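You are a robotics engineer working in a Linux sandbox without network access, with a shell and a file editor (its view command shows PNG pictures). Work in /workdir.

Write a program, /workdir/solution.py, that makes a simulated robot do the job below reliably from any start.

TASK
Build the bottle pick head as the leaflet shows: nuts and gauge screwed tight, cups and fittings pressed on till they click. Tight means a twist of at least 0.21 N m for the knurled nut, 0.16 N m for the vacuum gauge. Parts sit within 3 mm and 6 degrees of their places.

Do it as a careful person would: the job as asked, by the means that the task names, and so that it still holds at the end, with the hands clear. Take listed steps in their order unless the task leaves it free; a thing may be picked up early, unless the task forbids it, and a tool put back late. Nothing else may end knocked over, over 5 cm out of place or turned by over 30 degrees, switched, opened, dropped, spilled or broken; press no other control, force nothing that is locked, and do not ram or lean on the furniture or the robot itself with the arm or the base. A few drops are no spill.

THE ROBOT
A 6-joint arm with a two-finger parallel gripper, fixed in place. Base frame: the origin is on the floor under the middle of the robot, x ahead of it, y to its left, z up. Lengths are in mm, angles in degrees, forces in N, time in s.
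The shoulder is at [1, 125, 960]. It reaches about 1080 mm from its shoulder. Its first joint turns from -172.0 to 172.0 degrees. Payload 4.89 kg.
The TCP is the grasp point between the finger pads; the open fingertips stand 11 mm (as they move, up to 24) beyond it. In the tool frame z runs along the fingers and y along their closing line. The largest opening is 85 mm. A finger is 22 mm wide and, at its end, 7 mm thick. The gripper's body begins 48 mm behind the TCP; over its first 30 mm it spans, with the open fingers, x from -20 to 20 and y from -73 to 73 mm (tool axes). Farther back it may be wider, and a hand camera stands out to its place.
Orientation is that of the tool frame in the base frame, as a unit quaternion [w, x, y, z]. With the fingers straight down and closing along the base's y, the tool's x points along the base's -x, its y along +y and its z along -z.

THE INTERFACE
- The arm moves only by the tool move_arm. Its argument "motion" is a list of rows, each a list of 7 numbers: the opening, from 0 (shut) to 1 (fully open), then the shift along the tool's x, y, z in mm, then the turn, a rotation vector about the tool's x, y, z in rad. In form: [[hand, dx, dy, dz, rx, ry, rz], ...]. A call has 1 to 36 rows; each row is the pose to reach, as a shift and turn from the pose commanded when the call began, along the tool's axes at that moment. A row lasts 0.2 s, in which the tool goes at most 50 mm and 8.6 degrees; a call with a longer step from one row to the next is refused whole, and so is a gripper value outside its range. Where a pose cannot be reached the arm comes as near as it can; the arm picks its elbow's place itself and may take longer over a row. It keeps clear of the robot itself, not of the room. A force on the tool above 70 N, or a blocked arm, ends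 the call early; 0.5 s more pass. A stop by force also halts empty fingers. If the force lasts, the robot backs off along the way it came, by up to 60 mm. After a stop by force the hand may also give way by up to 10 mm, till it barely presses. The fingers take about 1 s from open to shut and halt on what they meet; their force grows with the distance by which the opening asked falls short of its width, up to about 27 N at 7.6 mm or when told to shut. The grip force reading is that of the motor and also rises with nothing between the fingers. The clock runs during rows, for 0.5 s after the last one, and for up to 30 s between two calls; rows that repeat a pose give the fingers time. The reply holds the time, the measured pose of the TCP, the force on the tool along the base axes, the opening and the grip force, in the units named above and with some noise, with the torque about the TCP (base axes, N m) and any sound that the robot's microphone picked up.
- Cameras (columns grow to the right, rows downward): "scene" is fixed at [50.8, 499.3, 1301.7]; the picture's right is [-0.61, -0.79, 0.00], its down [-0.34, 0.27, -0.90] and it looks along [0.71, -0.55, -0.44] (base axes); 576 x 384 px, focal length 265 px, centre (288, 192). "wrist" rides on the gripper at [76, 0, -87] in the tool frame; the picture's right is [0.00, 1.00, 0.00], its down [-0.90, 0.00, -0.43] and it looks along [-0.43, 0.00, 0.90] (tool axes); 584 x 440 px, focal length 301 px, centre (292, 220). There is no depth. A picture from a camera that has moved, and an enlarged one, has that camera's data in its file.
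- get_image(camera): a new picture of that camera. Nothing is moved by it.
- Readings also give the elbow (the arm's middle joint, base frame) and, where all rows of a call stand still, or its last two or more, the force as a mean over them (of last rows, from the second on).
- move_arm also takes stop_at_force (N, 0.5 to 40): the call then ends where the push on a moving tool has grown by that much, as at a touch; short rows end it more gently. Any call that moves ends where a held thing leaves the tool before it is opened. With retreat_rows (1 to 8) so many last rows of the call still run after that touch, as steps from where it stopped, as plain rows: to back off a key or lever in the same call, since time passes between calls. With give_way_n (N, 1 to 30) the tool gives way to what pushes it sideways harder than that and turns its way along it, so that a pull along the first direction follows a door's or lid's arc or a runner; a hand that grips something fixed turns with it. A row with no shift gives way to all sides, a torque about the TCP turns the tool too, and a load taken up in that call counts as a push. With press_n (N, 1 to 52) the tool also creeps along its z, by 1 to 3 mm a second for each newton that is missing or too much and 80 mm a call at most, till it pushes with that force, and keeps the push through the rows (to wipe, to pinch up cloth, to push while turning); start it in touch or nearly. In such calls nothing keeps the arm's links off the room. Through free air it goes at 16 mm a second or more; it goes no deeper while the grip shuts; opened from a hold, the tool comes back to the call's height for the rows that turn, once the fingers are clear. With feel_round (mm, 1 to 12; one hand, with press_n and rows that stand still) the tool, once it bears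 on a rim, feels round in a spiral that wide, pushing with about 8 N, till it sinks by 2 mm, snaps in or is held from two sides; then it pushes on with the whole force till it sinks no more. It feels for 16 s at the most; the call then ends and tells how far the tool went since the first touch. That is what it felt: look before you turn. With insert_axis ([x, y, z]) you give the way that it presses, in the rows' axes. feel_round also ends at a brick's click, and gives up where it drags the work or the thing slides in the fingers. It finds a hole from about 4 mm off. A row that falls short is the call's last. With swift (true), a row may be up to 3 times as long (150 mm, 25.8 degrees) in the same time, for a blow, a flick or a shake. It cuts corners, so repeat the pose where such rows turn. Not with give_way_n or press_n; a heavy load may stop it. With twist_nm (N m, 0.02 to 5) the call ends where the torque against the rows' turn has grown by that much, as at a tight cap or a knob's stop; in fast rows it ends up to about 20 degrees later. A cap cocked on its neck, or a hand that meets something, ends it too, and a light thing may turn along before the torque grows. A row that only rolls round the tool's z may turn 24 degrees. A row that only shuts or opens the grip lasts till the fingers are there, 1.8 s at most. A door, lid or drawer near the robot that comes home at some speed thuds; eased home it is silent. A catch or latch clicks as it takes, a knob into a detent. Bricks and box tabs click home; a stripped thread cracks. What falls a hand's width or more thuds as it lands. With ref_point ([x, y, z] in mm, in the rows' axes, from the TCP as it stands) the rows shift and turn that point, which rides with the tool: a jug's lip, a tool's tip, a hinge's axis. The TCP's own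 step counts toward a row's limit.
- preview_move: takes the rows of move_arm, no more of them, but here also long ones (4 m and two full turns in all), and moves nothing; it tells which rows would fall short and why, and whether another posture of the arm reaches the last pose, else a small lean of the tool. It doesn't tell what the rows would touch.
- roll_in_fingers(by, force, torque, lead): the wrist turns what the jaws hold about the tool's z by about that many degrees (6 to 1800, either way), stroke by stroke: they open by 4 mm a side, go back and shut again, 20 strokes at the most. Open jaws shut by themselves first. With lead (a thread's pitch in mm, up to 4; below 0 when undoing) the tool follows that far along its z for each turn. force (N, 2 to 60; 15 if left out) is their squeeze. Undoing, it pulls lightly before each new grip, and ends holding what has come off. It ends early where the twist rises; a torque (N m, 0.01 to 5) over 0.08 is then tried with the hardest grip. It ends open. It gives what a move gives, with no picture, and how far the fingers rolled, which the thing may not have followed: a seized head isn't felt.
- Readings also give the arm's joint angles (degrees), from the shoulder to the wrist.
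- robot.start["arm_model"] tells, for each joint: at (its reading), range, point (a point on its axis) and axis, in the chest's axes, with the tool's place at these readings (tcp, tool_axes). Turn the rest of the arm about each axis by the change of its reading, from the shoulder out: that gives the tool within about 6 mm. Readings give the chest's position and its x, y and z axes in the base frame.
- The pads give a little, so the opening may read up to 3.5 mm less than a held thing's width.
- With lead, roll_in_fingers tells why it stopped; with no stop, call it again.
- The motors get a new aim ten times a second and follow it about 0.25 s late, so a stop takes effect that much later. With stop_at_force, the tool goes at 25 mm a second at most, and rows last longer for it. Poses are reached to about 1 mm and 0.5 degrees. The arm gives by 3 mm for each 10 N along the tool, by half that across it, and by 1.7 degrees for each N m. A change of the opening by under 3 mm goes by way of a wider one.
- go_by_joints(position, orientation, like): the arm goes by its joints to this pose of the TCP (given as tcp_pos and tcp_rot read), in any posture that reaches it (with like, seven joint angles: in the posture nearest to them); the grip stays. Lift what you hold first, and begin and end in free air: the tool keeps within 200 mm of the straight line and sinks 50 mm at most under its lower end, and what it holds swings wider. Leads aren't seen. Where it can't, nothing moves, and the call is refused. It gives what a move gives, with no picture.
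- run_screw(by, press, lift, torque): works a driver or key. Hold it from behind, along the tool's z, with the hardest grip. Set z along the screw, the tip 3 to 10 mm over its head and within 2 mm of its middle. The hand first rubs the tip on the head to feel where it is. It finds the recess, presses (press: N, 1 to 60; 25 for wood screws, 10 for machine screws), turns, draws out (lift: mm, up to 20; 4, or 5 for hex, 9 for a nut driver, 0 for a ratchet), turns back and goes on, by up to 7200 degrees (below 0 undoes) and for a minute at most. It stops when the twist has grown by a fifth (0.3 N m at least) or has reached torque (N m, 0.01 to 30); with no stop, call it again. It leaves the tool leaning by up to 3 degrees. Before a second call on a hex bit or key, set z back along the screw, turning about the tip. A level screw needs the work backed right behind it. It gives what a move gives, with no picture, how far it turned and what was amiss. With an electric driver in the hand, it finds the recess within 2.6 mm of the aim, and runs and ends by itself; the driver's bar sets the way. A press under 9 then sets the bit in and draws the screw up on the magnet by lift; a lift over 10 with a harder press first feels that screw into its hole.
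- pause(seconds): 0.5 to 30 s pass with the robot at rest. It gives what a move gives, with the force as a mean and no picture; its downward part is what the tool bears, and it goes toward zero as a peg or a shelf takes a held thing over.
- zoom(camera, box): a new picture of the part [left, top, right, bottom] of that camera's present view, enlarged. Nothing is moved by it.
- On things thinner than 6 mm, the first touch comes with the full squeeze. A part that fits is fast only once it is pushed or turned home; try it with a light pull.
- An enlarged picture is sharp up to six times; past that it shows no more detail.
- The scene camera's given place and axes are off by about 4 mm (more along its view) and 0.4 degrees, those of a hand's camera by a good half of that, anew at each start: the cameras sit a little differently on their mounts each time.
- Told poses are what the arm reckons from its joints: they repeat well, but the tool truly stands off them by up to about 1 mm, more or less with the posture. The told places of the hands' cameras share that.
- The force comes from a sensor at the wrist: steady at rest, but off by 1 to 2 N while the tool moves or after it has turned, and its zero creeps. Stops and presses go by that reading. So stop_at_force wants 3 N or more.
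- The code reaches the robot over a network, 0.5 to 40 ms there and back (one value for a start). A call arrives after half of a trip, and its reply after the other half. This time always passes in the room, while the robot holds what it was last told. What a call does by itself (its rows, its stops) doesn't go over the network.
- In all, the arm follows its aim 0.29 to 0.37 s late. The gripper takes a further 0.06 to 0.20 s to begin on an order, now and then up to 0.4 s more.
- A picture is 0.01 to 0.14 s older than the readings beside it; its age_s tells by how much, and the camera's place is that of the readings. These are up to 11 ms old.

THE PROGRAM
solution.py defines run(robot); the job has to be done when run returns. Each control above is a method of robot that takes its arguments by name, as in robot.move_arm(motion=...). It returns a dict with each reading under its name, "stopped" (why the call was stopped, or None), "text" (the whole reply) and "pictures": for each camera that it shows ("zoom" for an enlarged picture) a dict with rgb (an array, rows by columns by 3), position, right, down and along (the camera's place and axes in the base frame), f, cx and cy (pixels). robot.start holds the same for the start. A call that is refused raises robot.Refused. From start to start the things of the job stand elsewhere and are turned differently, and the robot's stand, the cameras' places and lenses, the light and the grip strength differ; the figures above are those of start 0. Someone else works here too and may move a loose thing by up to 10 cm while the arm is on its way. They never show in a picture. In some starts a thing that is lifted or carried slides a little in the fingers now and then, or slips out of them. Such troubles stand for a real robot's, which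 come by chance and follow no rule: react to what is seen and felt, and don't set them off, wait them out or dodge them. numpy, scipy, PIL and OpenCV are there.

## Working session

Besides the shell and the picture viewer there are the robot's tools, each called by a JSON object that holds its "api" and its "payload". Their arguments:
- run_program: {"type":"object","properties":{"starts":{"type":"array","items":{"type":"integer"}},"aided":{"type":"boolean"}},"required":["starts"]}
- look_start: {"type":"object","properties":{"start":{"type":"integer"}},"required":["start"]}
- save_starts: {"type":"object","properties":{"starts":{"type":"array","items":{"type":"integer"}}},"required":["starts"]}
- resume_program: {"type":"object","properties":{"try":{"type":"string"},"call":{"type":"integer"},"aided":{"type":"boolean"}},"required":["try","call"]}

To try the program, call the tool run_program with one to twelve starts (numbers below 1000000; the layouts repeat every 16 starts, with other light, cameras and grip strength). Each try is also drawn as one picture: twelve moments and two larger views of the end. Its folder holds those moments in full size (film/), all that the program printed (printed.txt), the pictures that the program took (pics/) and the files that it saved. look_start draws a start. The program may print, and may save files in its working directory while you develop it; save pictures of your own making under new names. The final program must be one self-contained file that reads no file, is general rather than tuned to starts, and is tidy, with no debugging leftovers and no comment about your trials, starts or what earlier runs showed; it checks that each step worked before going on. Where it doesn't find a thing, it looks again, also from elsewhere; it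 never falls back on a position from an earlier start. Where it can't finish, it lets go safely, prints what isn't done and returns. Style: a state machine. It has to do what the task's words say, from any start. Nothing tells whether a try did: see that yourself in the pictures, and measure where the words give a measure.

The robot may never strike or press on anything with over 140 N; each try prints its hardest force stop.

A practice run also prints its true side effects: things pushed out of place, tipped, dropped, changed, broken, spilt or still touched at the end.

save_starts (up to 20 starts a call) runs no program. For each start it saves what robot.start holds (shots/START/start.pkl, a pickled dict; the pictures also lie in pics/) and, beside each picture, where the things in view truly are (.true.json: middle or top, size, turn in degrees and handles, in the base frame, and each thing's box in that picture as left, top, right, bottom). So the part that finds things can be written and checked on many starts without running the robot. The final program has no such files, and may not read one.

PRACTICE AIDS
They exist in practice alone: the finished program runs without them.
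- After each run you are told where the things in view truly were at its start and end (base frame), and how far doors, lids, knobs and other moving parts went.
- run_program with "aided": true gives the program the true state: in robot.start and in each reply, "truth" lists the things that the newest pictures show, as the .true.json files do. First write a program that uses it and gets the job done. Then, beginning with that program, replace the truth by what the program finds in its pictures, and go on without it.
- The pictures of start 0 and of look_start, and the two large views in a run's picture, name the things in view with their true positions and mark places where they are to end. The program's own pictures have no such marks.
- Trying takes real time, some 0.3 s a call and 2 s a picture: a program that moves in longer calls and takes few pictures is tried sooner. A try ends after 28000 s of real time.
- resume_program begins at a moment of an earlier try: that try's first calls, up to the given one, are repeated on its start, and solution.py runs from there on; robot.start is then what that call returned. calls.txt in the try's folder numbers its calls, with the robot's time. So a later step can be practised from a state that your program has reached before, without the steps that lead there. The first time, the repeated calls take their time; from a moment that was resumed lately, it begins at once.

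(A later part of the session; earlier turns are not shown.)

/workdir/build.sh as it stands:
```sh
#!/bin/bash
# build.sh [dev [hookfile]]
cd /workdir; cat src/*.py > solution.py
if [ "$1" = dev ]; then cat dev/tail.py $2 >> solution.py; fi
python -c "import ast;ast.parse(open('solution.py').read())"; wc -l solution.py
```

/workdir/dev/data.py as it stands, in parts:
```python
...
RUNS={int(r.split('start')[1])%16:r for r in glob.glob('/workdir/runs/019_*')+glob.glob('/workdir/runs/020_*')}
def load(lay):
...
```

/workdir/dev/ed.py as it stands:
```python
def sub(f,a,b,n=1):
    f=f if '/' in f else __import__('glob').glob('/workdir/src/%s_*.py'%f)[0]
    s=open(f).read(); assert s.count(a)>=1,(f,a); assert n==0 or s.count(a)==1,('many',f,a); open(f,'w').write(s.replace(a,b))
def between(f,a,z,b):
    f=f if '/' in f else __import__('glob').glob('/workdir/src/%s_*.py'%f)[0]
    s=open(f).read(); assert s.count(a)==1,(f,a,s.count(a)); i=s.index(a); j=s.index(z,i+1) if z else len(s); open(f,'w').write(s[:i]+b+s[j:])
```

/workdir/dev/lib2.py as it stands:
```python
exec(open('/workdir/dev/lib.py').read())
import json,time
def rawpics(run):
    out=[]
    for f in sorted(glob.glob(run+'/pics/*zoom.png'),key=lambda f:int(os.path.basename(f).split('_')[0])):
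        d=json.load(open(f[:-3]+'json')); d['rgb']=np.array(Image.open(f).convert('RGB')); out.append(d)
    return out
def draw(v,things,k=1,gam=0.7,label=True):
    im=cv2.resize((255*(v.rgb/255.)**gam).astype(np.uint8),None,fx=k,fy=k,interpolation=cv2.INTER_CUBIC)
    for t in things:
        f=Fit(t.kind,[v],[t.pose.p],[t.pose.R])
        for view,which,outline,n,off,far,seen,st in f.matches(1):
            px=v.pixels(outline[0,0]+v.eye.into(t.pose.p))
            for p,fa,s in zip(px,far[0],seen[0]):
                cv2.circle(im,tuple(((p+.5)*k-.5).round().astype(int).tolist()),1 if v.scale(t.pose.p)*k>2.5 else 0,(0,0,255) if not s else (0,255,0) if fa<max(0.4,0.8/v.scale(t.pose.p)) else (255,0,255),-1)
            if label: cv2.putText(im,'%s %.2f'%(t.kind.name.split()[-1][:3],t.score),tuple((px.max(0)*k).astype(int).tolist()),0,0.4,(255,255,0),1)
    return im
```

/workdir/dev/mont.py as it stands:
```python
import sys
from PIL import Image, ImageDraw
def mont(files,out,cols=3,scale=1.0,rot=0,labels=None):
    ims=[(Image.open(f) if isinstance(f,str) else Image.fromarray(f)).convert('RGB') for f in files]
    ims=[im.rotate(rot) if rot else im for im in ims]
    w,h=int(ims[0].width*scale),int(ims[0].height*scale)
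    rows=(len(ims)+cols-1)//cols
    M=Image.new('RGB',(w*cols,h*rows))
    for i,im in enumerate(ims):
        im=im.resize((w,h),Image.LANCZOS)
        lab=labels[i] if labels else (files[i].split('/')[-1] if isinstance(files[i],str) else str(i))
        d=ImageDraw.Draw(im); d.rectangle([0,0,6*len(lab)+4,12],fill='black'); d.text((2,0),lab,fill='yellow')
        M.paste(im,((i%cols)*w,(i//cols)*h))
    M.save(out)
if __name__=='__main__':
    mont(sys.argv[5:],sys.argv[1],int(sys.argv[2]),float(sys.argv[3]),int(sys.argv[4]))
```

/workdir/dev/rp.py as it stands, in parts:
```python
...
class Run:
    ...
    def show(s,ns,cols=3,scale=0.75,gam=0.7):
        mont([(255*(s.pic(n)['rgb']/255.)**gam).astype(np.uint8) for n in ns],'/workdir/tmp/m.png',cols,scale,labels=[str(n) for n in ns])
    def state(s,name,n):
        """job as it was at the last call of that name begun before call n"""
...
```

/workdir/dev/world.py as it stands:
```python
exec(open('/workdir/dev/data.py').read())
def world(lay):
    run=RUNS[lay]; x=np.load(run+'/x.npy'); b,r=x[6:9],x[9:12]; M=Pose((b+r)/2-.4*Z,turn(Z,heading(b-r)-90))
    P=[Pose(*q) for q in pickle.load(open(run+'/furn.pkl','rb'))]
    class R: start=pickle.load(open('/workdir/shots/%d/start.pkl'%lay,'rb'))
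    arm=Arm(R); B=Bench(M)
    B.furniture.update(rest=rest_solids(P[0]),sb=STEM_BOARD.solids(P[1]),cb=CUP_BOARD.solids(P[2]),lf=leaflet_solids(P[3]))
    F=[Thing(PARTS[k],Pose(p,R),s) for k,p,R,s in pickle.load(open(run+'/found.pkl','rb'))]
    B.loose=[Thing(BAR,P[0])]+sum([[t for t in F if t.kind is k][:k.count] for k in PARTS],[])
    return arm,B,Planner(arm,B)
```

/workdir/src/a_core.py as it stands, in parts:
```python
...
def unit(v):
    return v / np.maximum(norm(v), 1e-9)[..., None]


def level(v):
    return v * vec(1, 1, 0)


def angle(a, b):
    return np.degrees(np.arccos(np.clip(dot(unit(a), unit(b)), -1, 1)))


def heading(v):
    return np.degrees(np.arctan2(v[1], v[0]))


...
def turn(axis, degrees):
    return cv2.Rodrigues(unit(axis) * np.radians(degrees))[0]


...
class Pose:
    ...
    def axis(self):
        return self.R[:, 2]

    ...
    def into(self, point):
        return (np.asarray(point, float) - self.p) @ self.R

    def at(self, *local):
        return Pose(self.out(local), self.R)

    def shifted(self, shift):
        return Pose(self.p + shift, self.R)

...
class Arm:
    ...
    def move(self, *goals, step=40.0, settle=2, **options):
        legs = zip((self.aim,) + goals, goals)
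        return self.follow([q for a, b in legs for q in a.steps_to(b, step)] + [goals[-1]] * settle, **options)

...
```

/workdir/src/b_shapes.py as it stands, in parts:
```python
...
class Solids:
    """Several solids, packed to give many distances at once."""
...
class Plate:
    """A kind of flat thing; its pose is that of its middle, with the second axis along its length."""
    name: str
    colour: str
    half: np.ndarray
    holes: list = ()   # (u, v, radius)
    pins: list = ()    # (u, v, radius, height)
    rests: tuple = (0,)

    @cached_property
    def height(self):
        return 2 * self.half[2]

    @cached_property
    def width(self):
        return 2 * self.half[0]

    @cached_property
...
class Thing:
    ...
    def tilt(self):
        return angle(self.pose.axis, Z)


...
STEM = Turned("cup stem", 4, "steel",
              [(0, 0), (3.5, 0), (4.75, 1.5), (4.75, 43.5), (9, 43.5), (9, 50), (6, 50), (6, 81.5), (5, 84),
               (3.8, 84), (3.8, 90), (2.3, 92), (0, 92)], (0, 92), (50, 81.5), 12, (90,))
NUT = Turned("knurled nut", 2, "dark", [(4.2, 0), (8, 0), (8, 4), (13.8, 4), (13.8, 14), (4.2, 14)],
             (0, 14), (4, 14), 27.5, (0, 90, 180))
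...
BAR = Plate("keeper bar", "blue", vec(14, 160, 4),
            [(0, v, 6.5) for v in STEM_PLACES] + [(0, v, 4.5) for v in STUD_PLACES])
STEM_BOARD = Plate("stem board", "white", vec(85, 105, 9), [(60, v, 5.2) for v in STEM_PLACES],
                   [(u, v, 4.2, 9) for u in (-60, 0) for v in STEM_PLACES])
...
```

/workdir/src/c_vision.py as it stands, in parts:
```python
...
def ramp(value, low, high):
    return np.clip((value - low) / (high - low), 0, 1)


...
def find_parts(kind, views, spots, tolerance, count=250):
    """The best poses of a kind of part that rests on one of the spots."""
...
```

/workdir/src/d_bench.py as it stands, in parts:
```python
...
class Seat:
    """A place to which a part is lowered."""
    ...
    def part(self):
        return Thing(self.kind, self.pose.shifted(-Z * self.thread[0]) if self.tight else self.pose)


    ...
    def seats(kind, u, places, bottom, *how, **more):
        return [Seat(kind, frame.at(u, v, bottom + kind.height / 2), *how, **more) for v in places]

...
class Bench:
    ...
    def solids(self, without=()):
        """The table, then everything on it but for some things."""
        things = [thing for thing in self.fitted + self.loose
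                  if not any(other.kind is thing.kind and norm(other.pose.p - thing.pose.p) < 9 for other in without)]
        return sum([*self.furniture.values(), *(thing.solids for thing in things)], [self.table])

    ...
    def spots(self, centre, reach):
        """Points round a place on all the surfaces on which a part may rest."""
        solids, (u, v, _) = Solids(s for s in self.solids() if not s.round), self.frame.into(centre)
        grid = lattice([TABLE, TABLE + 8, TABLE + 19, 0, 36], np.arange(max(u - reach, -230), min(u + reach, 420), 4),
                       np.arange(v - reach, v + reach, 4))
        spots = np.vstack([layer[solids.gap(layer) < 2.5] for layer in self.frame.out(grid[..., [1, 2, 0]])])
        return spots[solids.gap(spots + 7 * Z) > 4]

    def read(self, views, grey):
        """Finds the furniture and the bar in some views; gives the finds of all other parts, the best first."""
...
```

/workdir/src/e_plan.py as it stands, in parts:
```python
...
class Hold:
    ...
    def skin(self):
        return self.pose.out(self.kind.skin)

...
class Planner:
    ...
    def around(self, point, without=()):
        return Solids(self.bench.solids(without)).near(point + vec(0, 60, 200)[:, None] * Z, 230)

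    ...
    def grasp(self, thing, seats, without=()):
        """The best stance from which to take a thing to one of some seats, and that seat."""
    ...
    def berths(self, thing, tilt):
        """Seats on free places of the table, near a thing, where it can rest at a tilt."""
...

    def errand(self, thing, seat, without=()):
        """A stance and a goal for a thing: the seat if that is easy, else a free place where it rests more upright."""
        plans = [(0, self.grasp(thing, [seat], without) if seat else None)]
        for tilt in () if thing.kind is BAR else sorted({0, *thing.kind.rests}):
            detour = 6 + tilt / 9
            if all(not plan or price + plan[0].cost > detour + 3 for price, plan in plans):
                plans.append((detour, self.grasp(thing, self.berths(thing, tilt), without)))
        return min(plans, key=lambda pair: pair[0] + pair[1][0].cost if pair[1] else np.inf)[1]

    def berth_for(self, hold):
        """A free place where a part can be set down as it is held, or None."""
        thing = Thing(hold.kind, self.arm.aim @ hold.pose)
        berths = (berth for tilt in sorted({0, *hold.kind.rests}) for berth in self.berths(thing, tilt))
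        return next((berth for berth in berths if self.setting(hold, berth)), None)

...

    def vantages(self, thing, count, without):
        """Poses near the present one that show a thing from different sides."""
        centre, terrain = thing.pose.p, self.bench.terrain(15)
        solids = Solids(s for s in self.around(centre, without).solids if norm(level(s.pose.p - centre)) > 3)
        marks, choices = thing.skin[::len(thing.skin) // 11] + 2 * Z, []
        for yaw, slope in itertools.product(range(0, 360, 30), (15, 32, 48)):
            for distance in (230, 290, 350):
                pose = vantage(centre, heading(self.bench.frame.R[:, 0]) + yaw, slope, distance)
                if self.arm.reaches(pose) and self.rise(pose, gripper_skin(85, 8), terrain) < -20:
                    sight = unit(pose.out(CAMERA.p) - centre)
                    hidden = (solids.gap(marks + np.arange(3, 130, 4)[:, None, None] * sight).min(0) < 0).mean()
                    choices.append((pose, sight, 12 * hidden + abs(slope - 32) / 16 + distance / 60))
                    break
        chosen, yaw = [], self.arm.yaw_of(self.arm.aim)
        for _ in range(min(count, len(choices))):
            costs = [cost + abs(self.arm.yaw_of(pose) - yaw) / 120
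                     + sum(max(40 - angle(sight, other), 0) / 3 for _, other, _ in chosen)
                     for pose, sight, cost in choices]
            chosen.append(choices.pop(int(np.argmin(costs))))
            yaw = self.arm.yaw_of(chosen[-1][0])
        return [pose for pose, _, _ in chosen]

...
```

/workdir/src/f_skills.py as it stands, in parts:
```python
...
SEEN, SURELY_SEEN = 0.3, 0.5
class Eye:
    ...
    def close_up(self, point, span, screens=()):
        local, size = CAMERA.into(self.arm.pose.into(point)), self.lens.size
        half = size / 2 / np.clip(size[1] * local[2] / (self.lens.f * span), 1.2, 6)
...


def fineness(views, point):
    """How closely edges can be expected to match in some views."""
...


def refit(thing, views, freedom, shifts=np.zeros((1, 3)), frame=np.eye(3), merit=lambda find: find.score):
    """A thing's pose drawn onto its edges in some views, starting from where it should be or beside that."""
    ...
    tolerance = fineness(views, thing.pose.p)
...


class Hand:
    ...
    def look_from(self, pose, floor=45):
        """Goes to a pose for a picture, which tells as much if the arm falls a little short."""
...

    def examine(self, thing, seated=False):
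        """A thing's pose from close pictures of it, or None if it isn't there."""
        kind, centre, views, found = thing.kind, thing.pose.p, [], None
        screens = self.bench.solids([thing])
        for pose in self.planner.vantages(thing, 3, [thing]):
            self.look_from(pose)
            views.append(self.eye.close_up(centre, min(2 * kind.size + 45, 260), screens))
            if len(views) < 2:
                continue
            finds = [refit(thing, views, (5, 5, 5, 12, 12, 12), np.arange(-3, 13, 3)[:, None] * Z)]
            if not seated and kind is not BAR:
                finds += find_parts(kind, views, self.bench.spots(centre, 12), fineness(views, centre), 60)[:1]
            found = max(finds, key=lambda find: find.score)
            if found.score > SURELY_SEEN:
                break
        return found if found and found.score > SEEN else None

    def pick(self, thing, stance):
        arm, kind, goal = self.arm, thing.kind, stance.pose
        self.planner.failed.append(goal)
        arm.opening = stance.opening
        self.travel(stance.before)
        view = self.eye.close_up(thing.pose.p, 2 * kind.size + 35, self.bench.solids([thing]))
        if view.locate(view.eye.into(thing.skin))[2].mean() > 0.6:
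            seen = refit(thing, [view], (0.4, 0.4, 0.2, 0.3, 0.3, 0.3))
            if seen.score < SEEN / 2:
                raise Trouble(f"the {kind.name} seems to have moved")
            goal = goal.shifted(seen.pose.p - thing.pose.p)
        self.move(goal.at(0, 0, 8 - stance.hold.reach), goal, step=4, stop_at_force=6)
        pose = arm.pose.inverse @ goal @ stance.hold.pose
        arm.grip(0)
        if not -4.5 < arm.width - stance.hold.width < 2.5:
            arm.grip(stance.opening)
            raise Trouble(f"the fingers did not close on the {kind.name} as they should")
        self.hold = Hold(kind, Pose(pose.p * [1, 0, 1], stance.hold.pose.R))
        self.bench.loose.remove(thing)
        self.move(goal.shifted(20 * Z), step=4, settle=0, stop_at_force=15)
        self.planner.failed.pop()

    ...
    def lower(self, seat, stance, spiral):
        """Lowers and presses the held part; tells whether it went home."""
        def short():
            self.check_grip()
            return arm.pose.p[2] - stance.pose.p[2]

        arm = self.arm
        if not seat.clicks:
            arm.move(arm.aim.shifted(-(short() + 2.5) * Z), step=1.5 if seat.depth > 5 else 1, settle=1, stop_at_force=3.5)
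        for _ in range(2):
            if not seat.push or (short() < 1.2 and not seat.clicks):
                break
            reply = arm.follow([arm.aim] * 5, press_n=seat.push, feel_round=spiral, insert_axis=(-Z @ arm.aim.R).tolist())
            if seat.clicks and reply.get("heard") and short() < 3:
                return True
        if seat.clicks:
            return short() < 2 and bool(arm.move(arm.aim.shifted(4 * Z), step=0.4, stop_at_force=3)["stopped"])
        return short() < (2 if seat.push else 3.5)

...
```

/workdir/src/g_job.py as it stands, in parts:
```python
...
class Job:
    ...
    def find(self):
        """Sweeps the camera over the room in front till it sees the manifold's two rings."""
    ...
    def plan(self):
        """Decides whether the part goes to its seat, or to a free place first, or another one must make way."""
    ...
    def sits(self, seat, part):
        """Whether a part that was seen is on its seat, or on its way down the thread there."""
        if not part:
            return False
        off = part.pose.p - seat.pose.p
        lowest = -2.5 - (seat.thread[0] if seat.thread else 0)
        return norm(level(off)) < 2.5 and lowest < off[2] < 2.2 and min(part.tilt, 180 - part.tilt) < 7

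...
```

View /workdir/runs/022_start73/film.png

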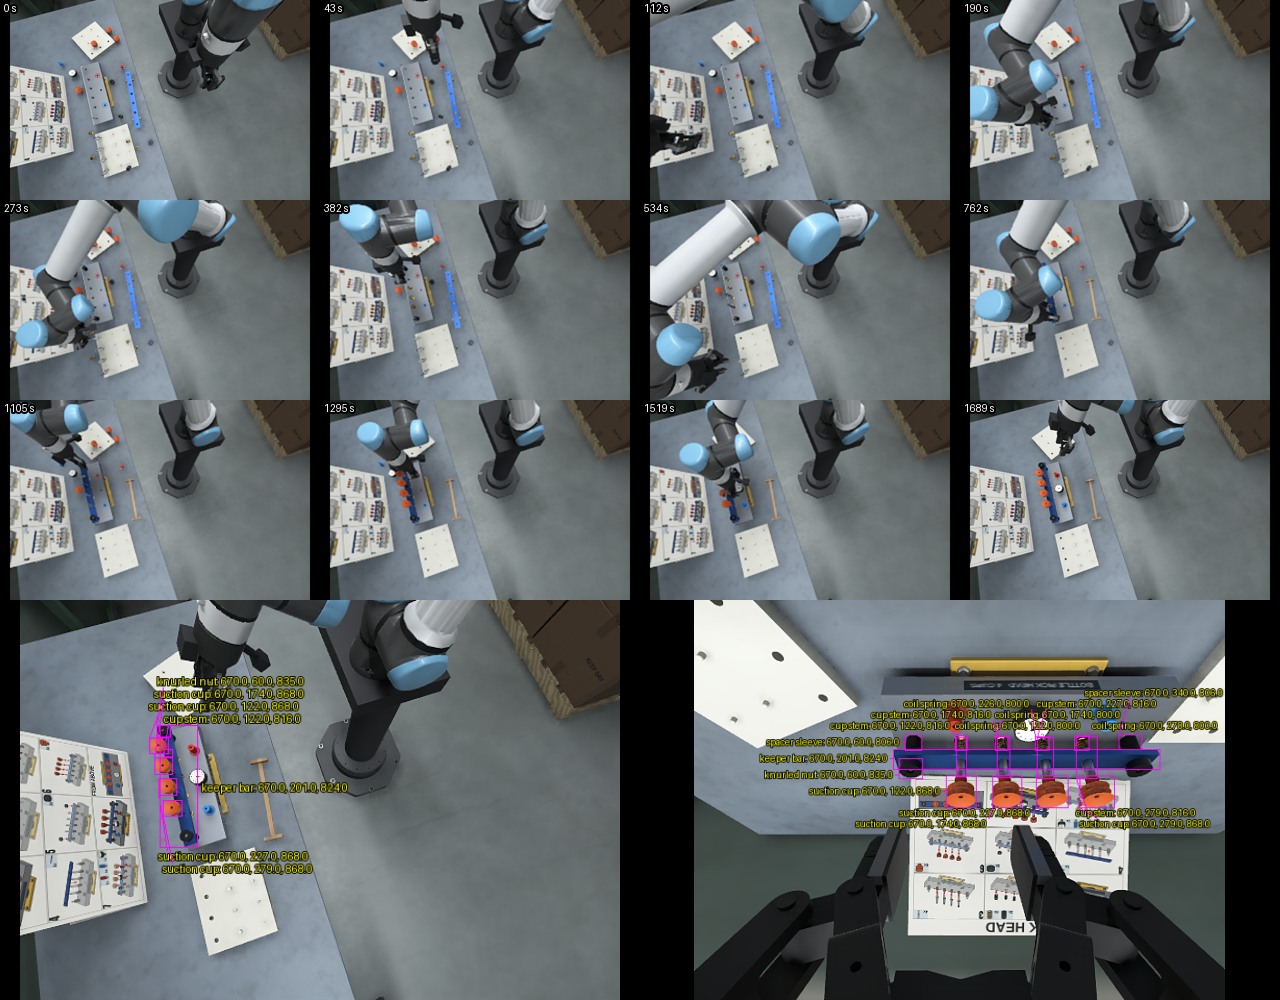

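```bash
cd /workdir && cat > lg <<'EOF'
#!/bin/bash
# lg start from to [width]
d=$(ls -d /workdir/runs/*_start$1 | tail -1)
awk -v a=${2:-0} -v b=${3:-99999} '{n=substr($2,2)+0} n>=a&&n<=b' $d/log.txt | cut -c7- | sed -E 's/ +/ /g; s/\[ /[/g; s/ \]/]/g' | cut -c1-${4:-170}
EOF
chmod +x lg; ./lg 83 280 420; echo; ./lg 78 290 350; echo; ./lg 68 100 300 | grep -v "touch |"
```

```text
#285 examine bar [50. 0. 32.] tilt 0 s0.00 -> [0.3 -0.1 -0.4] tilt 0 s0.42 
#290 examine nut [112.7 -15.1 -44.7] tilt 2 s0.61 -> [0.3 0.1 -0.1] tilt 0 s0.72 
#290 PLAN nut [113. -15. -44.8] tilt 0 s0.72 cost 1.5 lean 0 hold [0. 0. 21.7] slant 0 open 41 -> SEAT 
#296 > move | row 14: the held thing left the tool; the commanded pose is now the measured one | F [0.2, 0.1, 0.0] w 0.0 
#297 TROUBLE put the knurled nut slipped out of the fingers
#331 survey cup [-177.3 -198.7 -37.2] tilt 1 s0.64; cup [-73.1 -130.6 -37.] tilt 1 s0.63; nut [-59.9 401.1 -26.5] tilt 1 s0.62; cup [99.6 -448.6 -37.3] tilt 2 s0.62; cup 
#335 examine nut [140.6 33.9 -47.9] tilt 2 s0.60 -> [-0.1 0.2 -0.2] tilt 1 s0.58 
#335 PLAN nut [140.4 34. -48.1] tilt 1 s0.58 cost 6.9 lean 1 hold [0. 0. 21.7] slant 0 open 41 -> SEAT 
#342 hold slid=False [1. -0.1 21.5] slant 0.2 | still s0.35 | other s0.37 [-0.6 -0. 1.2] 0 
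#344 lower True off [-0.5 0.2 -2.6] lean 0 
#352 examine nut [50. 140. 50.] tilt 0 s0.00 -> None 
#352 TROUBLE check the knurled nut did not stay on its seat
#386 survey cup [-177.3 -198.8 -37.2] tilt 1 s0.68; cup [-73.3 -130.9 -36.9] tilt 1 s0.64; cup [99.2 -448.7 -37.] tilt 1 s0.63; cup [-22.4 -216.4 -19.1] tilt 1 s0.63; nut
#390 examine nut [50. 140. 43.6] tilt 179 s0.54 -> [-0.2 0.2 -4.4] tilt 0 s0.62 
#390 PLAN nut [49.7 140.2 39.2] tilt 0 s0.62 cost 5.2 lean 0 hold [0. 0. 23.2] slant 0 open 41 -> SEAT 
#397 hold slid=False [0.1 -0.1 23.9] slant 0.4 | still s0.41 | other s0.41 [-0. 0. 0.] 0 
#399 lower True off [0.1 -0. -2.6] lean 0 
#407 examine nut [50. 140. 50.] tilt 0 s0.00 -> None 
#407 TROUBLE check the knurled nut did not stay on its seat

#336 examine gauge [105.9 -452. -32.6] tilt 1 s0.38 -> [0.8 -1.5 -0.5] tilt 0 s0.67 
#336 survey bar [-70.8 4.2 -48.1] tilt 0 s0.79; nut [-73.1 180.7 -45.2] tilt 1 s0.74; cup [-147.2 -322.9 -37.2] tilt 1 s0.68; cup [-55.2 -465.9 -37.5] tilt 1 s0.67; cup [
#340 examine bar [-70.8 4.2 -48.1] tilt 0 s0.79 -> [-0.1 -0.3 0.] tilt 0 s0.60 
#340 TROUBLE plan the fingers cannot get at the keeper bar
#345 examine bar [-70.9 3.9 -48.1] tilt 0 s0.60 -> [-0. -0.1 0.1] tilt 0 s0.61 
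#345 TROUBLE plan the fingers cannot get at the keeper bar
#350 examine bar [-70.9 3.9 -47.9] tilt 0 s0.61 -> [0.1 0.1 0.2] tilt 0 s0.59 
#350 TROUBLE plan the fingers cannot get at the keeper bar

#101 hold slid=False [-0.3 -0. 21.5] slant 0.0 | still s0.54 | other s0.56 [-0.3 0. 0.4] 0 
#104 lower True off [-0.3 0.5 0.] lean 0 
#110 examine sleeve [50. -140. 14.] tilt 0 s0.00 -> [-0.2 0.2 0.2] tilt 0 s0.80 
#116 examine spring [-81.9 84. -44.3] tilt 89 s0.38 -> [0.1 -0.1 -0.5] tilt 90 s0.39 
#116 PLAN spring [-81.9 84. -44.8] tilt 90 s0.39 cost 10.6 lean 0 hold [3.2 0. 20.5] slant 90 open 23 -> spring [-150. 220. -44.6] tilt 90 s0.00 (5s)
#123 hold slid=False [3. 0. 20.6] slant 90.3 | still s0.41 | other s0.50 [0.7 -0.1 0.2] 23 
#126 lower True off [0.2 0.3 -0.2] lean 0 
#132 examine spring [-150. 220. -44.6] tilt 90 s0.00 -> [0.3 -1.3 0.3] tilt 86 s0.50 
#132 PLAN spring [-149.7 218.7 -44.3] tilt 86 s0.50 cost 6.3 lean 4 hold [0.2 0. 20.5] slant 90 open 29 -> spring [-150. 220. -44.6] tilt 90 s0.00 (4s)
#139 hold slid=False [0.3 -0.1 20.7] slant 90.5 | still s0.48 | other s0.51 [-0.9 0. 1.3] 1 
#141 lower True off [-0.1 0.1 0.9] lean 0 
#149 examine spring [-150. 220. -44.6] tilt 90 s0.00 -> [0.4 -1.4 0.4] tilt 87 s0.45 
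#149 PLAN spring [-149.6 218.6 -44.2] tilt 87 s0.45 cost 5.8 lean 3 hold [0.2 0. 20.5] slant 90 open 29 -> spring [-150. 220. -44.6] tilt 90 s0.00 (5s)
#156 hold slid=False [-0.3 -0.1 20.6] slant 90.2 | still s0.49 | other s0.52 [-0.8 0. 1.] 1 
#159 lower True off [-0.4 -0.3 1.2] lean 0 
#167 examine spring [-150. 220. -44.6] tilt 90 s0.00 -> [0.8 6.6 0.1] tilt 89 s0.32 
#167 PLAN spring [-149.2 226.6 -44.5] tilt 89 s0.32 cost 5.6 lean 1 hold [0.2 0. 20.5] slant 90 open 29 -> spring [-150. 230. -44.6] tilt 90 s0.00 (5s)
#174 hold slid=True [1.2 -0.1 23.7] slant 79.2 | still s0.34 | other s0.54 [1. 0. 3.1] 11 
#176 hold slid=False [1.2 -0. 23.7] slant 79.0 | still s0.47 | other s0.47 [-0.1 -0. 0.2] 0 
#179 lower True off [-0.3 -0. -0.6] lean 11 
#187 examine spring [-150. 230. -44.6] tilt 90 s0.00 -> [-3.6 -0.1 0.] tilt 94 s0.43 
#187 PLAN spring [-153.6 229.9 -44.6] tilt 94 s0.43 cost 6.7 lean 4 hold [-3.2 0. 20.5] slant 90 open 29 -> spring [-150. 230. -44.6] tilt 90 s0.00 (6s)
#194 hold slid=False [-3. 0.2 20.1] slant 89.8 | still s0.37 | other s0.54 [-3.9 -0.2 4.3] 1 
#197 lower True off [0.2 -0.4 0.9] lean 0 
#205 examine spring [-150. 230. -44.6] tilt 90 s0.00 -> [0.7 -0.6 1.] tilt 89 s0.44 
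#205 PLAN spring [-149.3 229.4 -43.6] tilt 89 s0.44 cost 9.1 lean 1 hold [0.2 0. 19.] slant 90 open 29 -> spring [-150. 230. -44.6] tilt 90 s0.00 (7s)
#212 hold slid=False [0.2 -0.1 19.1] slant 90.2 | still s0.41 | other s0.47 [0.9 0. 0.8] 24 
#214 lower True off [0.3 -0.2 1.3] lean 0 
#222 examine spring [-150. 230. -44.6] tilt 90 s0.00 -> [0.1 0.2 0.3] tilt 87 s0.42 
#222 PLAN spring [-149.9 230.2 -44.3] tilt 87 s0.42 cost 5.8 lean 3 hold [0.2 0. 20.5] slant 90 open 29 -> spring [-150. 230. -44.6] tilt 90 s0.00 (5s)
#229 hold slid=False [-0.1 -0.1 20.3] slant 89.8 | still s0.33 | other s0.55 [-2.3 -0. 3.4] 11 
#232 lower True off [0. -0.5 0.7] lean 0 
#240 examine spring [-150. 230. -44.6] tilt 90 s0.00 -> [-0.3 -0.6 -0.4] tilt 91 s0.43 
#240 PLAN spring [-150.3 229.4 -45.] tilt 91 s0.43 cost 6.2 lean 1 hold [0.2 0. 20.5] slant 90 open 29 -> spring [-150. 230. -44.6] tilt 90 s0.00 (5s)
#247 hold slid=False [0. -0. 20.2] slant 90.2 | still s0.34 | other s0.55 [-2.7 -0. 3.2] 10 
#249 lower True off [-0. -0. -0.1] lean 0 
#257 examine spring [-150. 230. -44.6] tilt 90 s0.00 -> [-0.2 0.1 0.4] tilt 89 s0.43 
#257 PLAN spring [-150.2 230.1 -44.2] tilt 89 s0.43 cost 5.0 lean 1 hold [0.2 0. 20.5] slant 90 open 29 -> spring [-150. 230. -44.6] tilt 90 s0.00 (5s)
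#264 hold slid=False [-0.4 -0. 20.3] slant 89.4 | still s0.37 | other s0.53 [-2.3 -0.1 3.8] 10 
#267 lower True off [-0.5 -0.1 0.4] lean 1 
```

```bash
cd /workdir && python -c "
exec(open('dev/rp.py').read())
R=Run(83); R.show([288,290,333,335,342,352])"; ./lg 78 280 336 200
```

```text
#336 examine gauge [105.9 -452. -32.6] tilt 1 s0.38 -> [0.8 -1.5 -0.5] tilt 0 s0.67 
#336 survey bar [-70.8 4.2 -48.1] tilt 0 s0.79; nut [-73.1 180.7 -45.2] tilt 1 s0.74; cup [-147.2 -322.9 -37.2] tilt 1 s0.68; cup [-55.2 -465.9 -37.5] tilt 1 s0.67; cup [-40.6 -326.4 -37.3] tilt 1 s0.
```

View /workdir/tmp/m.png

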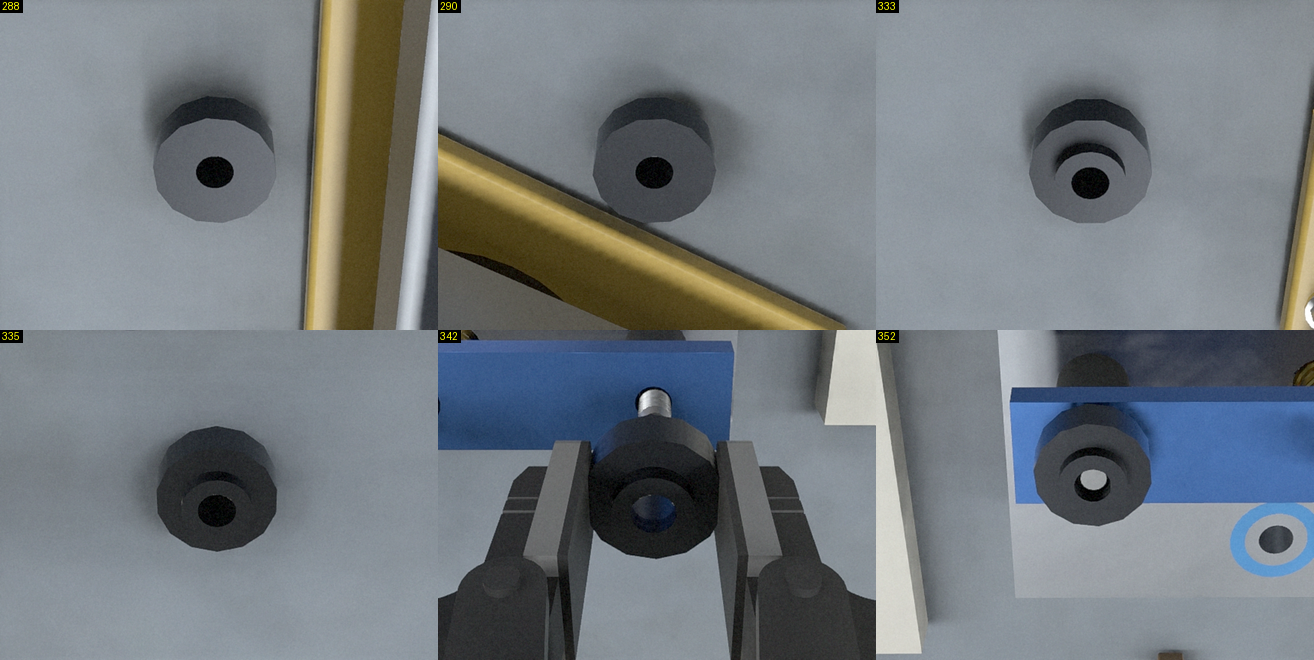

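```bash
cd /workdir && ./lg 78 235 336 130; grep survey runs/022_start78/log.txt | tail -1 | sed -E 's/ +/ /g'; ls runs/022_start78/film; python dev/mont.py tmp/m.png 2 1 0 $(ls runs/022_start78/film/*.png | tail -2)
```

```text
#240 examine stem [50. -26. 23.5] tilt 0 s0.00 -> [0. -0.6 0.1] tilt 0 s0.53 
#244 examine stem [130.9 435.4 -2.4] tilt 1 s0.51 -> [0.3 -0.2 -0.] tilt 0 s0.56 
#244 PLAN stem [131.3 435.2 -2.4] tilt 0 s0.56 cost 0.1 lean 0 hold [0. 0. 43.1] slant 0 open 25 -> SEAT 
#251 hold slid=False [0. -0.1 42.7] slant 0.5 | still s0.40 | other s0.41 [0.1 0. -0.] 0 
#254 > move stop_=3.5 | row 33: touch | F [0.2, -0.4, 0.1] w 12.1 
#254 lower True off [0.4 -0.2 0.5] lean 0 
#260 examine stem [50. -78. 23.5] tilt 0 s0.00 -> [0.2 -0.4 -0.5] tilt 0 s0.54 
#264 examine bar [-129.9 9.3 -36.] tilt 0 s0.77 -> [-0.1 -0.1 0.] tilt 0 s0.61 
#264 PLAN bar [-129.9 9.2 -36.] tilt 0 s0.61 cost 0.5 lean 0 hold [0. 0. 15.9] slant 0 open 41 -> SEAT 
#270 > move | row 14: the held thing left the tool; the commanded pose is now the measured one | F [0.3, 0.1, -1.1] w 0.0 
#271 TROUBLE put the keeper bar slipped out of the fingers
#336 examine gauge [105.9 -452. -32.6] tilt 1 s0.38 -> [0.8 -1.5 -0.5] tilt 0 s0.67 
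#336 survey bar [-70.8 4.2 -48.1] tilt 0 s0.79; nut [-73.1 180.7 -45.2] tilt 1 s0.74; cup [-147.2 -322.9 -37.2] tilt 1 s0.68; cup 
 702 #336 survey bar [-70.8 4.2 -48.1] tilt 0 s0.79; nut [-73.1 180.7 -45.2] tilt 1 s0.74; cup [-147.2 -322.9 -37.2] tilt 1 s0.68; cup [ -55.2 -465.9 -37.5] tilt 1 s0.67; cup [ -40.6 -326.4 -37.3] tilt 1 s0.65; cup [ 169. -249.1 -19.4] tilt 1 s0.64; nut [ 25.2 454.5 -45.4] tilt 1 s0.63; fitting [138.8 39.3 -34.2] tilt 1 s0.60; fitting [-108.2 -6.6 -42.8] tilt 92 s0.45; gauge [ 106.6 -453.4 -33.1] tilt 0 s0.67 MISSING set() (60s)
00_0s.png
01_31s.png
02_54s.png
03_117s.png
04_149s.png
05_190s.png
06_239s.png
07_306s.png
08_382s.png
09_499s.png
10_635s.png
11_794s.png
```

View /workdir/tmp/m.png

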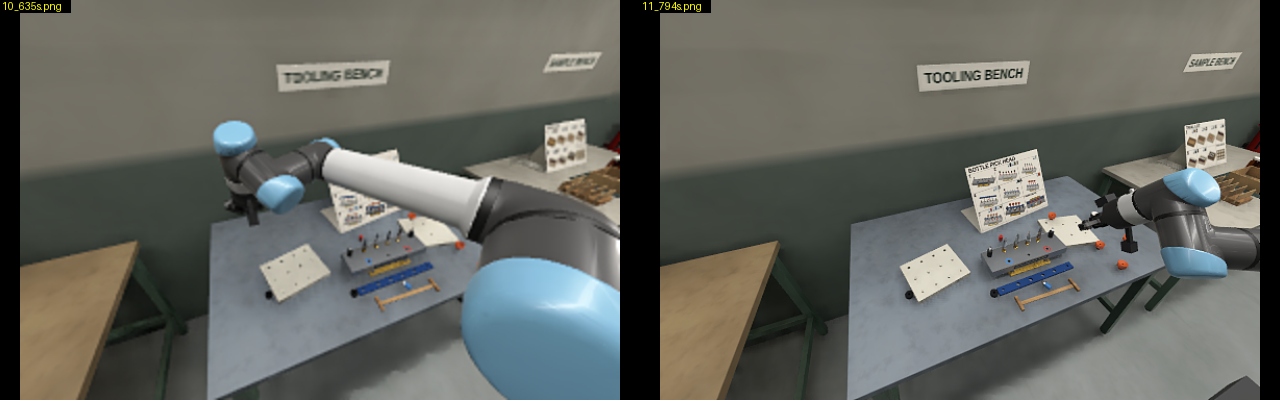

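```bash
cd /workdir && python - <<'EOF'
exec(open('/workdir/dev/ed.py').read())
between('f','    def examine(','    def pick(','''    def examine(self, thing, seated=False):
        """A thing's pose from close pictures of it, or None if it isn't there."""
        def merit(find):
            gap = 0 if seated else Solids(screens).gap(find.skin).min()
            return find.score * (1 - 0.5 * ramp(-gap, 1.2, 3) - 0.3 * ramp(gap, 1.8, 4))

        kind, centre, views, found = thing.kind, thing.pose.p, [], None
        screens = self.bench.solids([thing])
        for pose in self.planner.vantages(thing, 3):
            self.look_from(pose)
            views.append(self.eye.close_up(centre, min(2 * kind.size + 45, 260), screens))
            if len(views) < 2:
                continue
            finds = [refit(thing, views, (5, 5, 5, 12, 12, 12), np.arange(-3, 13, 3)[:, None] * Z)]
            if not seated and kind is not BAR:
                finds += find_parts(kind, views, self.bench.spots(centre, 14), fineness(views, centre), 80)
            found = max(finds, key=merit)
            if found.score > SURELY_SEEN:
                break
        return found if found and found.score > SEEN else None

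''')
sub('e','def vantages(self, thing, count, without):','def vantages(self, thing, count):')
sub('e','self.around(centre, without).solids if','self.around(centre, [thing]).solids if')
between('e','    def errand(','    def berth_for','''    def errand(self, thing, seat, without=()):
        """A stance and a goal for a thing: the seat if that is easy, else a free place where it rests more upright."""
        plans = [(0, self.grasp(thing, [seat], without) if seat else None)]
        for tilt in sorted({0, *thing.kind.rests}):
            detour = 6 + tilt / 9 + (60 if seat and tilt > thing.tilt - 20 else 0)
            if all(not plan or price + plan[0].cost > detour + 3 for price, plan in plans):
                plans.append((detour, self.grasp(thing, self.berths(thing, tilt), without)))
        return min(plans, key=lambda pair: pair[0] + pair[1][0].cost if pair[1] else np.inf)[1]

''')
sub('b','''        return angle(self.pose.axis, Z)
''','''        tilt = angle(self.pose.axis, Z)
        return min(tilt, 180 - tilt) if self.kind.reversible else tilt
''')
sub('b','''    rests: tuple = (0,)
''','''    rests: tuple = (0,)
    reversible: bool = True
''')
sub('g','min(part.tilt, 180 - part.tilt) < 7','part.tilt < 7')
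EOF
cat > tmp/t21.py <<'EOF'
exec(open('/workdir/dev/rp.py').read())
R=Run(83)
for n in (290,335,390):
    job,a,k=R.state('examine',n-1); t=job.hand.examine(*a,**k); print(job.bench.frame.into(t.pose.p),t.tilt,t.score)
    F=find_parts(NUT,R.views,job.bench.spots(a[0].pose.p,14),0.25,80); print([(round(f.tilt),round(f.score,2),round(job.bench.frame.into(f.pose.p)[2])) for f in F[::4]])
EOF
python tmp/t21.py | sed 's/np.float64//g'
```

```text
[113.03 -15.02 -44.83] 0.46353002976594104 0.716025636081176
[(0, (0.72), -45), (29, (0.19), -42), (30, (0.16), -42), (36, (0.13), -43), (34, (0.12), -42), (30, (0.11), -42), (35, (0.11), -42), (86, (0.1), -39), (96, (0.1), -38), (32, (0.09), -41), (36, (0.08), -42), (33, (0.08), -41), (90, (0.08), -39), (175, (0.07), -46), (138, (0.07), -39), (35, (0.07), -41), (86, (0.06), -38), (92, (0.05), -39), (91, (0.05), -39), (34, (0.04), -41)]
[140.53  34.02 -44.38] 179.54112560302886 0.5793190535156576
[(180, (0.58), -44), (3, (0.35), -47), (34, (0.22), -41), (29, (0.18), -40), (33, (0.16), -42), (32, (0.14), -42), (146, (0.12), -38), (81, (0.11), -38), (35, (0.1), -41), (86, (0.09), -38), (30, (0.09), -41), (154, (0.08), -38), (34, (0.08), -42), (98, (0.07), -38), (94, (0.07), -38), (93, (0.06), -38), (83, (0.06), -39), (175, (0.06), -45)]
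[ 49.82 140.18  43.17] 179.69317598328647 0.5855066780722933
[(0, (0.62), 39), (178, (0.51), 43), (42, (0.17), 45), (140, (0.13), 49), (138, (0.12), 50), (39, (0.11), 45), (38, (0.1), 45), (37, (0.08), 47), (176, (0.08), 43), (38, (0.07), 46), (92, (0.07), 50), (90, (0.07), 50), (92, (0.06), 50), (91, (0.06), 50), (84, (0.05), 49), (81, (0.05), 49), (173, (0.04), 43), (91, (0.04), 50), (2, (0.04), 43), (172, (0.03), 43)]
```

```bash
cd /workdir && python - <<'EOF'
exec(open('/workdir/dev/ed.py').read())
sub('f','''arm.move(arm.aim.shifted(-(short() + 2.5) * Z), step=1.5 if seat.depth > 5 else 1, settle=1, stop_at_force=3.5)''','''arm.move(arm.aim.shifted(-(short() + 6) * Z), step=1.7 if seat.depth > 5 else 1, settle=1, stop_at_force=3.5)''')
EOF
./build.sh dev
cat > tmp/t22.py <<'EOF'
exec(open('/workdir/dev/world.py').read())
def case(seed):
    rng=np.random.default_rng(seed); lay=sorted(RUNS)[seed%14]; arm,B,P=world(lay)
    i=rng.integers(len(B.seats)); seat=B.seats[i]; k=seat.kind
    for s in B.seats[:i+1]:
        t=next(t for t in B.loose if t.kind is s.kind); B.loose.remove(t)
        if s is not seat: s.filled=True; s.tight=bool(s.thread)
    board=Pose(*pickle.load(open(RUNS[lay]+'/furn.pkl','rb'))[1]); B.stem_holes=[Seat(STEM, board.at(u, v, 40.5), 14, 5) for u, v, _ in STEM_BOARD.holes]
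    S=Solids(B.solids()); flat=Solids(s for s in B.solids() if not s.round)
    while True:
        p=t.pose.p+rng.uniform()*(seat.pose.p-t.pose.p)+rng.normal(0,25,3)
        R=turn(Z,rng.normal(0,8))@t.pose.R if k is BAR else turn(Z,rng.uniform(0,360))@turn(Y,rng.choice([84,96]) if k is STEM else rng.choice([r for r in k.rests if r]))
        zs=np.arange(900,730,-.5); g=flat.gap(level(p)+zs[:,None]*Z); p[2]=zs[np.argmax(g<0.01)]+0.3-(k.skin@R[2]).min()
        q=Thing(k,Pose(p,R))
        if S.gap(q.skin).min()>-0.3 and B.frame.into(p)[0]>-200: break
    if rng.uniform()<0.5 and k is not BAR and p[2]<765:
        d=unit(np.cross(R[:,2],Z)+1e-6*X)*rng.choice([-1,1])
        for _ in range(70):
            n=Thing(k,q.pose.shifted(d))
            if S.gap(n.skin).min()<-0.3 or B.frame.into(n.pose.p)[0]<-195: break
            q=n
    B.loose.append(q); return arm,B,P,seat,q
if __name__=='__main__':
  for seed in map(int,sys.argv[1:]):
    arm,B,P,seat,t=case(seed); out='%d %s %s tilt %.0f ax %.0f:'%(seed,t.kind.name,B.frame.into(t.pose.p).round(),t.tilt,heading(t.pose.axis@B.frame.R)); t0=time.time()
    for _ in range(5):
        pl=P.errand(t,seat)
        if not pl:
            pl=P.errand(t,seat,[o for o in B.loose if o is not t and o.kind is not BAR]); out+=' (clear)'
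        if not pl: out+=' FAIL'; break
        out+=' %s/%.0f/%.0f'%('SEAT' if pl[1] is seat else '%.0f'%pl[1].part.tilt,angle(pl[0].pose.axis,-Z),pl[0].cost)
        if pl[1] is seat: break
        B.loose.remove(t); t=pl[1].part; B.loose.append(t)
    else: out+=' LOOP'
    print(out,'%.0fs'%(time.time()-t0),flush=True)
EOF
OMP_NUM_THREADS=1 OPENBLAS_NUM_THREADS=1 nohup timeout 1500 python tmp/t22.py $(seq 0 139) > tmp/t22.log 2>&1 &
sleep 45; cat tmp/t22.log
```

```text
1826 solution.py
0 red air fitting [ 171. -237.  -34.] tilt 180 ax -31: 90/30/23 0/30/15 SEAT/0/0 14s
1 cup stem [ 35. -86.  10.] tilt 96 ax 107: 90/9/8 SEAT/45/12 2s
2 suction cup [-177. -224.  -38.] tilt 58 ax -143: SEAT/28/4 2s
3 suction cup [ -43. -155.  -38.] tilt 58 ax 156: SEAT/27/11 2s
4 suction cup [139. -85. -37.] tilt 180 ax 136: 88/45/14 58/13/3 SEAT/13/5 20s
```

{"api": "run_program", "payload": {"starts": [64,65,66,84,69,70,71,72,74,75,76,79]}}

```text
start 64: the simulator could not run this start; take another

start 65: the simulator could not run this start; take another

start 66: the simulator could not run this start; take another

start 84: the simulator could not run this start; take another

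start 69: the simulator could not run this start; take another

start 70: the simulator could not run this start; take another

start 71: the program did not end by itself; ended at 73 s after 59 calls; force stops 0; side effects: none; picture: runs/023_start71/film.png
truly, at the start (base frame, mm): coil spring middle [274.0, 528.0, 752.0], turned 61.0 degrees; cup stem middle [279.0, 834.0, 790.0], turned 40.0 degrees; coil spring middle [313.0, 891.0, 752.0], turned 46.0 degrees; cup stem middle [313.0, 794.0, 790.0], turned 40.0 degrees; cup stem middle [346.0, 754.0, 790.0], turned 40.0 degrees; coil spring middle [218.0, 555.0, 752.0], turned -42.0 degrees; cup stem middle [379.0, 715.0, 790.0], turned 40.0 degrees; spacer sleeve middle [456.0, 709.0, 754.0], turned -74.0 degrees; spacer sleeve middle [412.0, 680.0, 754.0], turned -33.0 degrees; keeper bar middle [428.0, 428.0, 756.0], turned -45.0 degrees; suction cup middle [797.0, 438.0, 755.0], turned 164.0 degrees; suction cup middle [661.0, 275.0, 773.0], turned 130.0 degrees; suction cup middle [585.0, 323.0, 755.0], turned -153.0 degrees; suction cup middle [646.0, 168.0, 755.0], turned 53.0 degrees; knurled nut middle [317.0, 668.0, 765.0], turned -98.0 degrees; blue air fitting middle [715.0, 462.0, 758.0], turned -148.0 degrees
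truly, at the end (base frame, mm): coil spring middle [274.0, 528.0, 752.0], turned 61.0 degrees; cup stem middle [279.0, 834.0, 790.0], turned 40.0 degrees; coil spring middle [313.0, 891.0, 752.0], turned 46.0 degrees; cup stem middle [313.0, 794.0, 790.0], turned 40.0 degrees; cup stem middle [346.0, 754.0, 790.0], turned 40.0 degrees; coil spring middle [218.0, 555.0, 752.0], turned -42.0 degrees; cup stem middle [379.0, 715.0, 790.0], turned 40.0 degrees; spacer sleeve middle [456.0, 709.0, 754.0], turned -74.0 degrees; spacer sleeve middle [412.0, 680.0, 754.0], turned -33.0 degrees; keeper bar middle [428.0, 428.0, 756.0], turned -45.0 degrees; suction cup middle [797.0, 438.0, 755.0], turned 164.0 degrees; suction cup middle [661.0, 275.0, 773.0], turned 130.0 degrees; suction cup middle [585.0, 323.0, 755.0], turned -153.0 degrees; suction cup middle [646.0, 168.0, 755.0], turned 53.0 degrees; knurled nut middle [317.0, 668.0, 765.0], turned -98.0 degrees; blue air fitting middle [715.0, 462.0, 758.0], turned -148.0 degrees

start 72: the simulator could not run this start; take another

start 74: the simulator could not run this start; take another

start 75: the simulator could not run this start; take another

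start 76: the simulator could not run this start; take another

start 79: the simulator could not run this start; take another
```

```bash
cd /workdir; ls -d runs/023*; for d in runs/023*; do echo $d $(ls $d | tr '\n' ' '); tail -n 2 $d/printed.txt $d/log.txt $d/calls.txt 2>/dev/null | cut -c1-200; done | head -40; free -m; cat /sys/fs/cgroup/memory.max /sys/fs/cgroup/memory.peak /sys/fs/cgroup/memory.events 2>/dev/null; dmesg 2>/dev/null | tail -5; ps aux --sort=-rss | head -5 | cut -c1-200; wc -l tmp/t22.log; df -h /workdir /tmp; du -sh runs
```

```text
runs/023_start64
runs/023_start65
runs/023_start66
runs/023_start69
runs/023_start70
runs/023_start71
runs/023_start72
runs/023_start74
runs/023_start75
runs/023_start76
runs/023_start79
runs/023_start84
runs/023_start64 log.txt pics printed.txt solution.py
==> runs/023_start64/printed.txt <==

==> runs/023_start64/log.txt <==
   31 #23 cal [-0.39, 0.51, 0.23, 0.17, 0.19, -0.33] rings [718.9 234.4 792.6 719.   64.5 792.5] bias [-0.5 -0.5  0.1] 
runs/023_start65 log.txt pics printed.txt solution.py
==> runs/023_start65/printed.txt <==

==> runs/023_start65/log.txt <==
   31 #23 cal [-0.97, 0.55, -0.92, 0.07, -0.01, 0.06] rings [589.3 427.8 793.  709.8 307.5 792.9] bias [-1.  -0.4  0.3] 
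runs/023_start66 log.txt pics printed.txt solution.py
==> runs/023_start66/printed.txt <==

==> runs/023_start66/log.txt <==
   37 #26 cal [-0.17, 0.28, 1.93, -0.05, 0.0, 0.08] rings [272.4 673.9 791.8 392.4 553.9 791.9] bias [ 1.  -0.7  0.1] 
runs/023_start69 log.txt pics printed.txt solution.py
==> runs/023_start69/printed.txt <==

==> runs/023_start69/log.txt <==
   32 #23 cal [-0.89, -2.21, 2.54, -0.0, 0.08, -0.08] rings [619.2 285.5 792.8 619.2 115.6 792.8] bias [-0.7  0.2  0.2] 
runs/023_start70 log.txt pics printed.txt solution.py
==> runs/023_start70/printed.txt <==

==> runs/023_start70/log.txt <==
   32 #23 cal [-0.76, -0.59, -1.39, 0.05, 0.26, 0.11] rings [671.2 235.  792.8 671.2  64.9 792.9] bias [1.1 0.2 0.2] 
runs/023_start71 calls.txt film film.png log.txt pics printed.txt solution.py
==> runs/023_start71/printed.txt <==

==> runs/023_start71/log.txt <==
   33 #26 cal [-1.05, -0.23, -1.04, 0.05, -0.12, 0.18] rings [449.6 570.  791.4 569.7 449.9 791.5] bias [1.  0.8 0. ] 

==> runs/023_start71/calls.txt <==
58 73.1 s zoom
59 73.1 s zoom
runs/023_start72 log.txt pics printed.txt solution.py
==> runs/023_start72/printed.txt <==

==> runs/023_start72/log.txt <==
   30 #23 cal [1.73, -0.71, 1.19, 0.04, -0.05, -0.05] rings [718.8 135.7 792.4 718.9 -34.3 792.4] bias [-0.6  0.8  0.3] 
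runs/023_start74 log.txt pics printed.txt solution.py
               total        used        free      shared  buff/cache   available
Mem:            3984         429        3612          13         132        3555
Swap:              0           0           0
USER       PID %CPU %MEM    VSZ   RSS TTY      STAT START   TIME COMMAND
root         1  0.6  0.3  69252 14440 ?        S<Ll 01:39   1:02 /process_api --firecracker-init --addr 0.0.0.0:2024 --max-ws-buffer-size 32768 --block-local-connections --log-vsock-port 5002 --contro
agent    20295  0.0  0.1   7112  4240 ?        R    04:24   0:00 ps aux --sort=-rss
20 tmp/t22.log
Filesystem      Size  Used Avail Use% Mounted on
/dev/vda        252G  3.4G   78G   5% /
/dev/vda        252G  3.4G   78G   5% /
2.0G	runs
```

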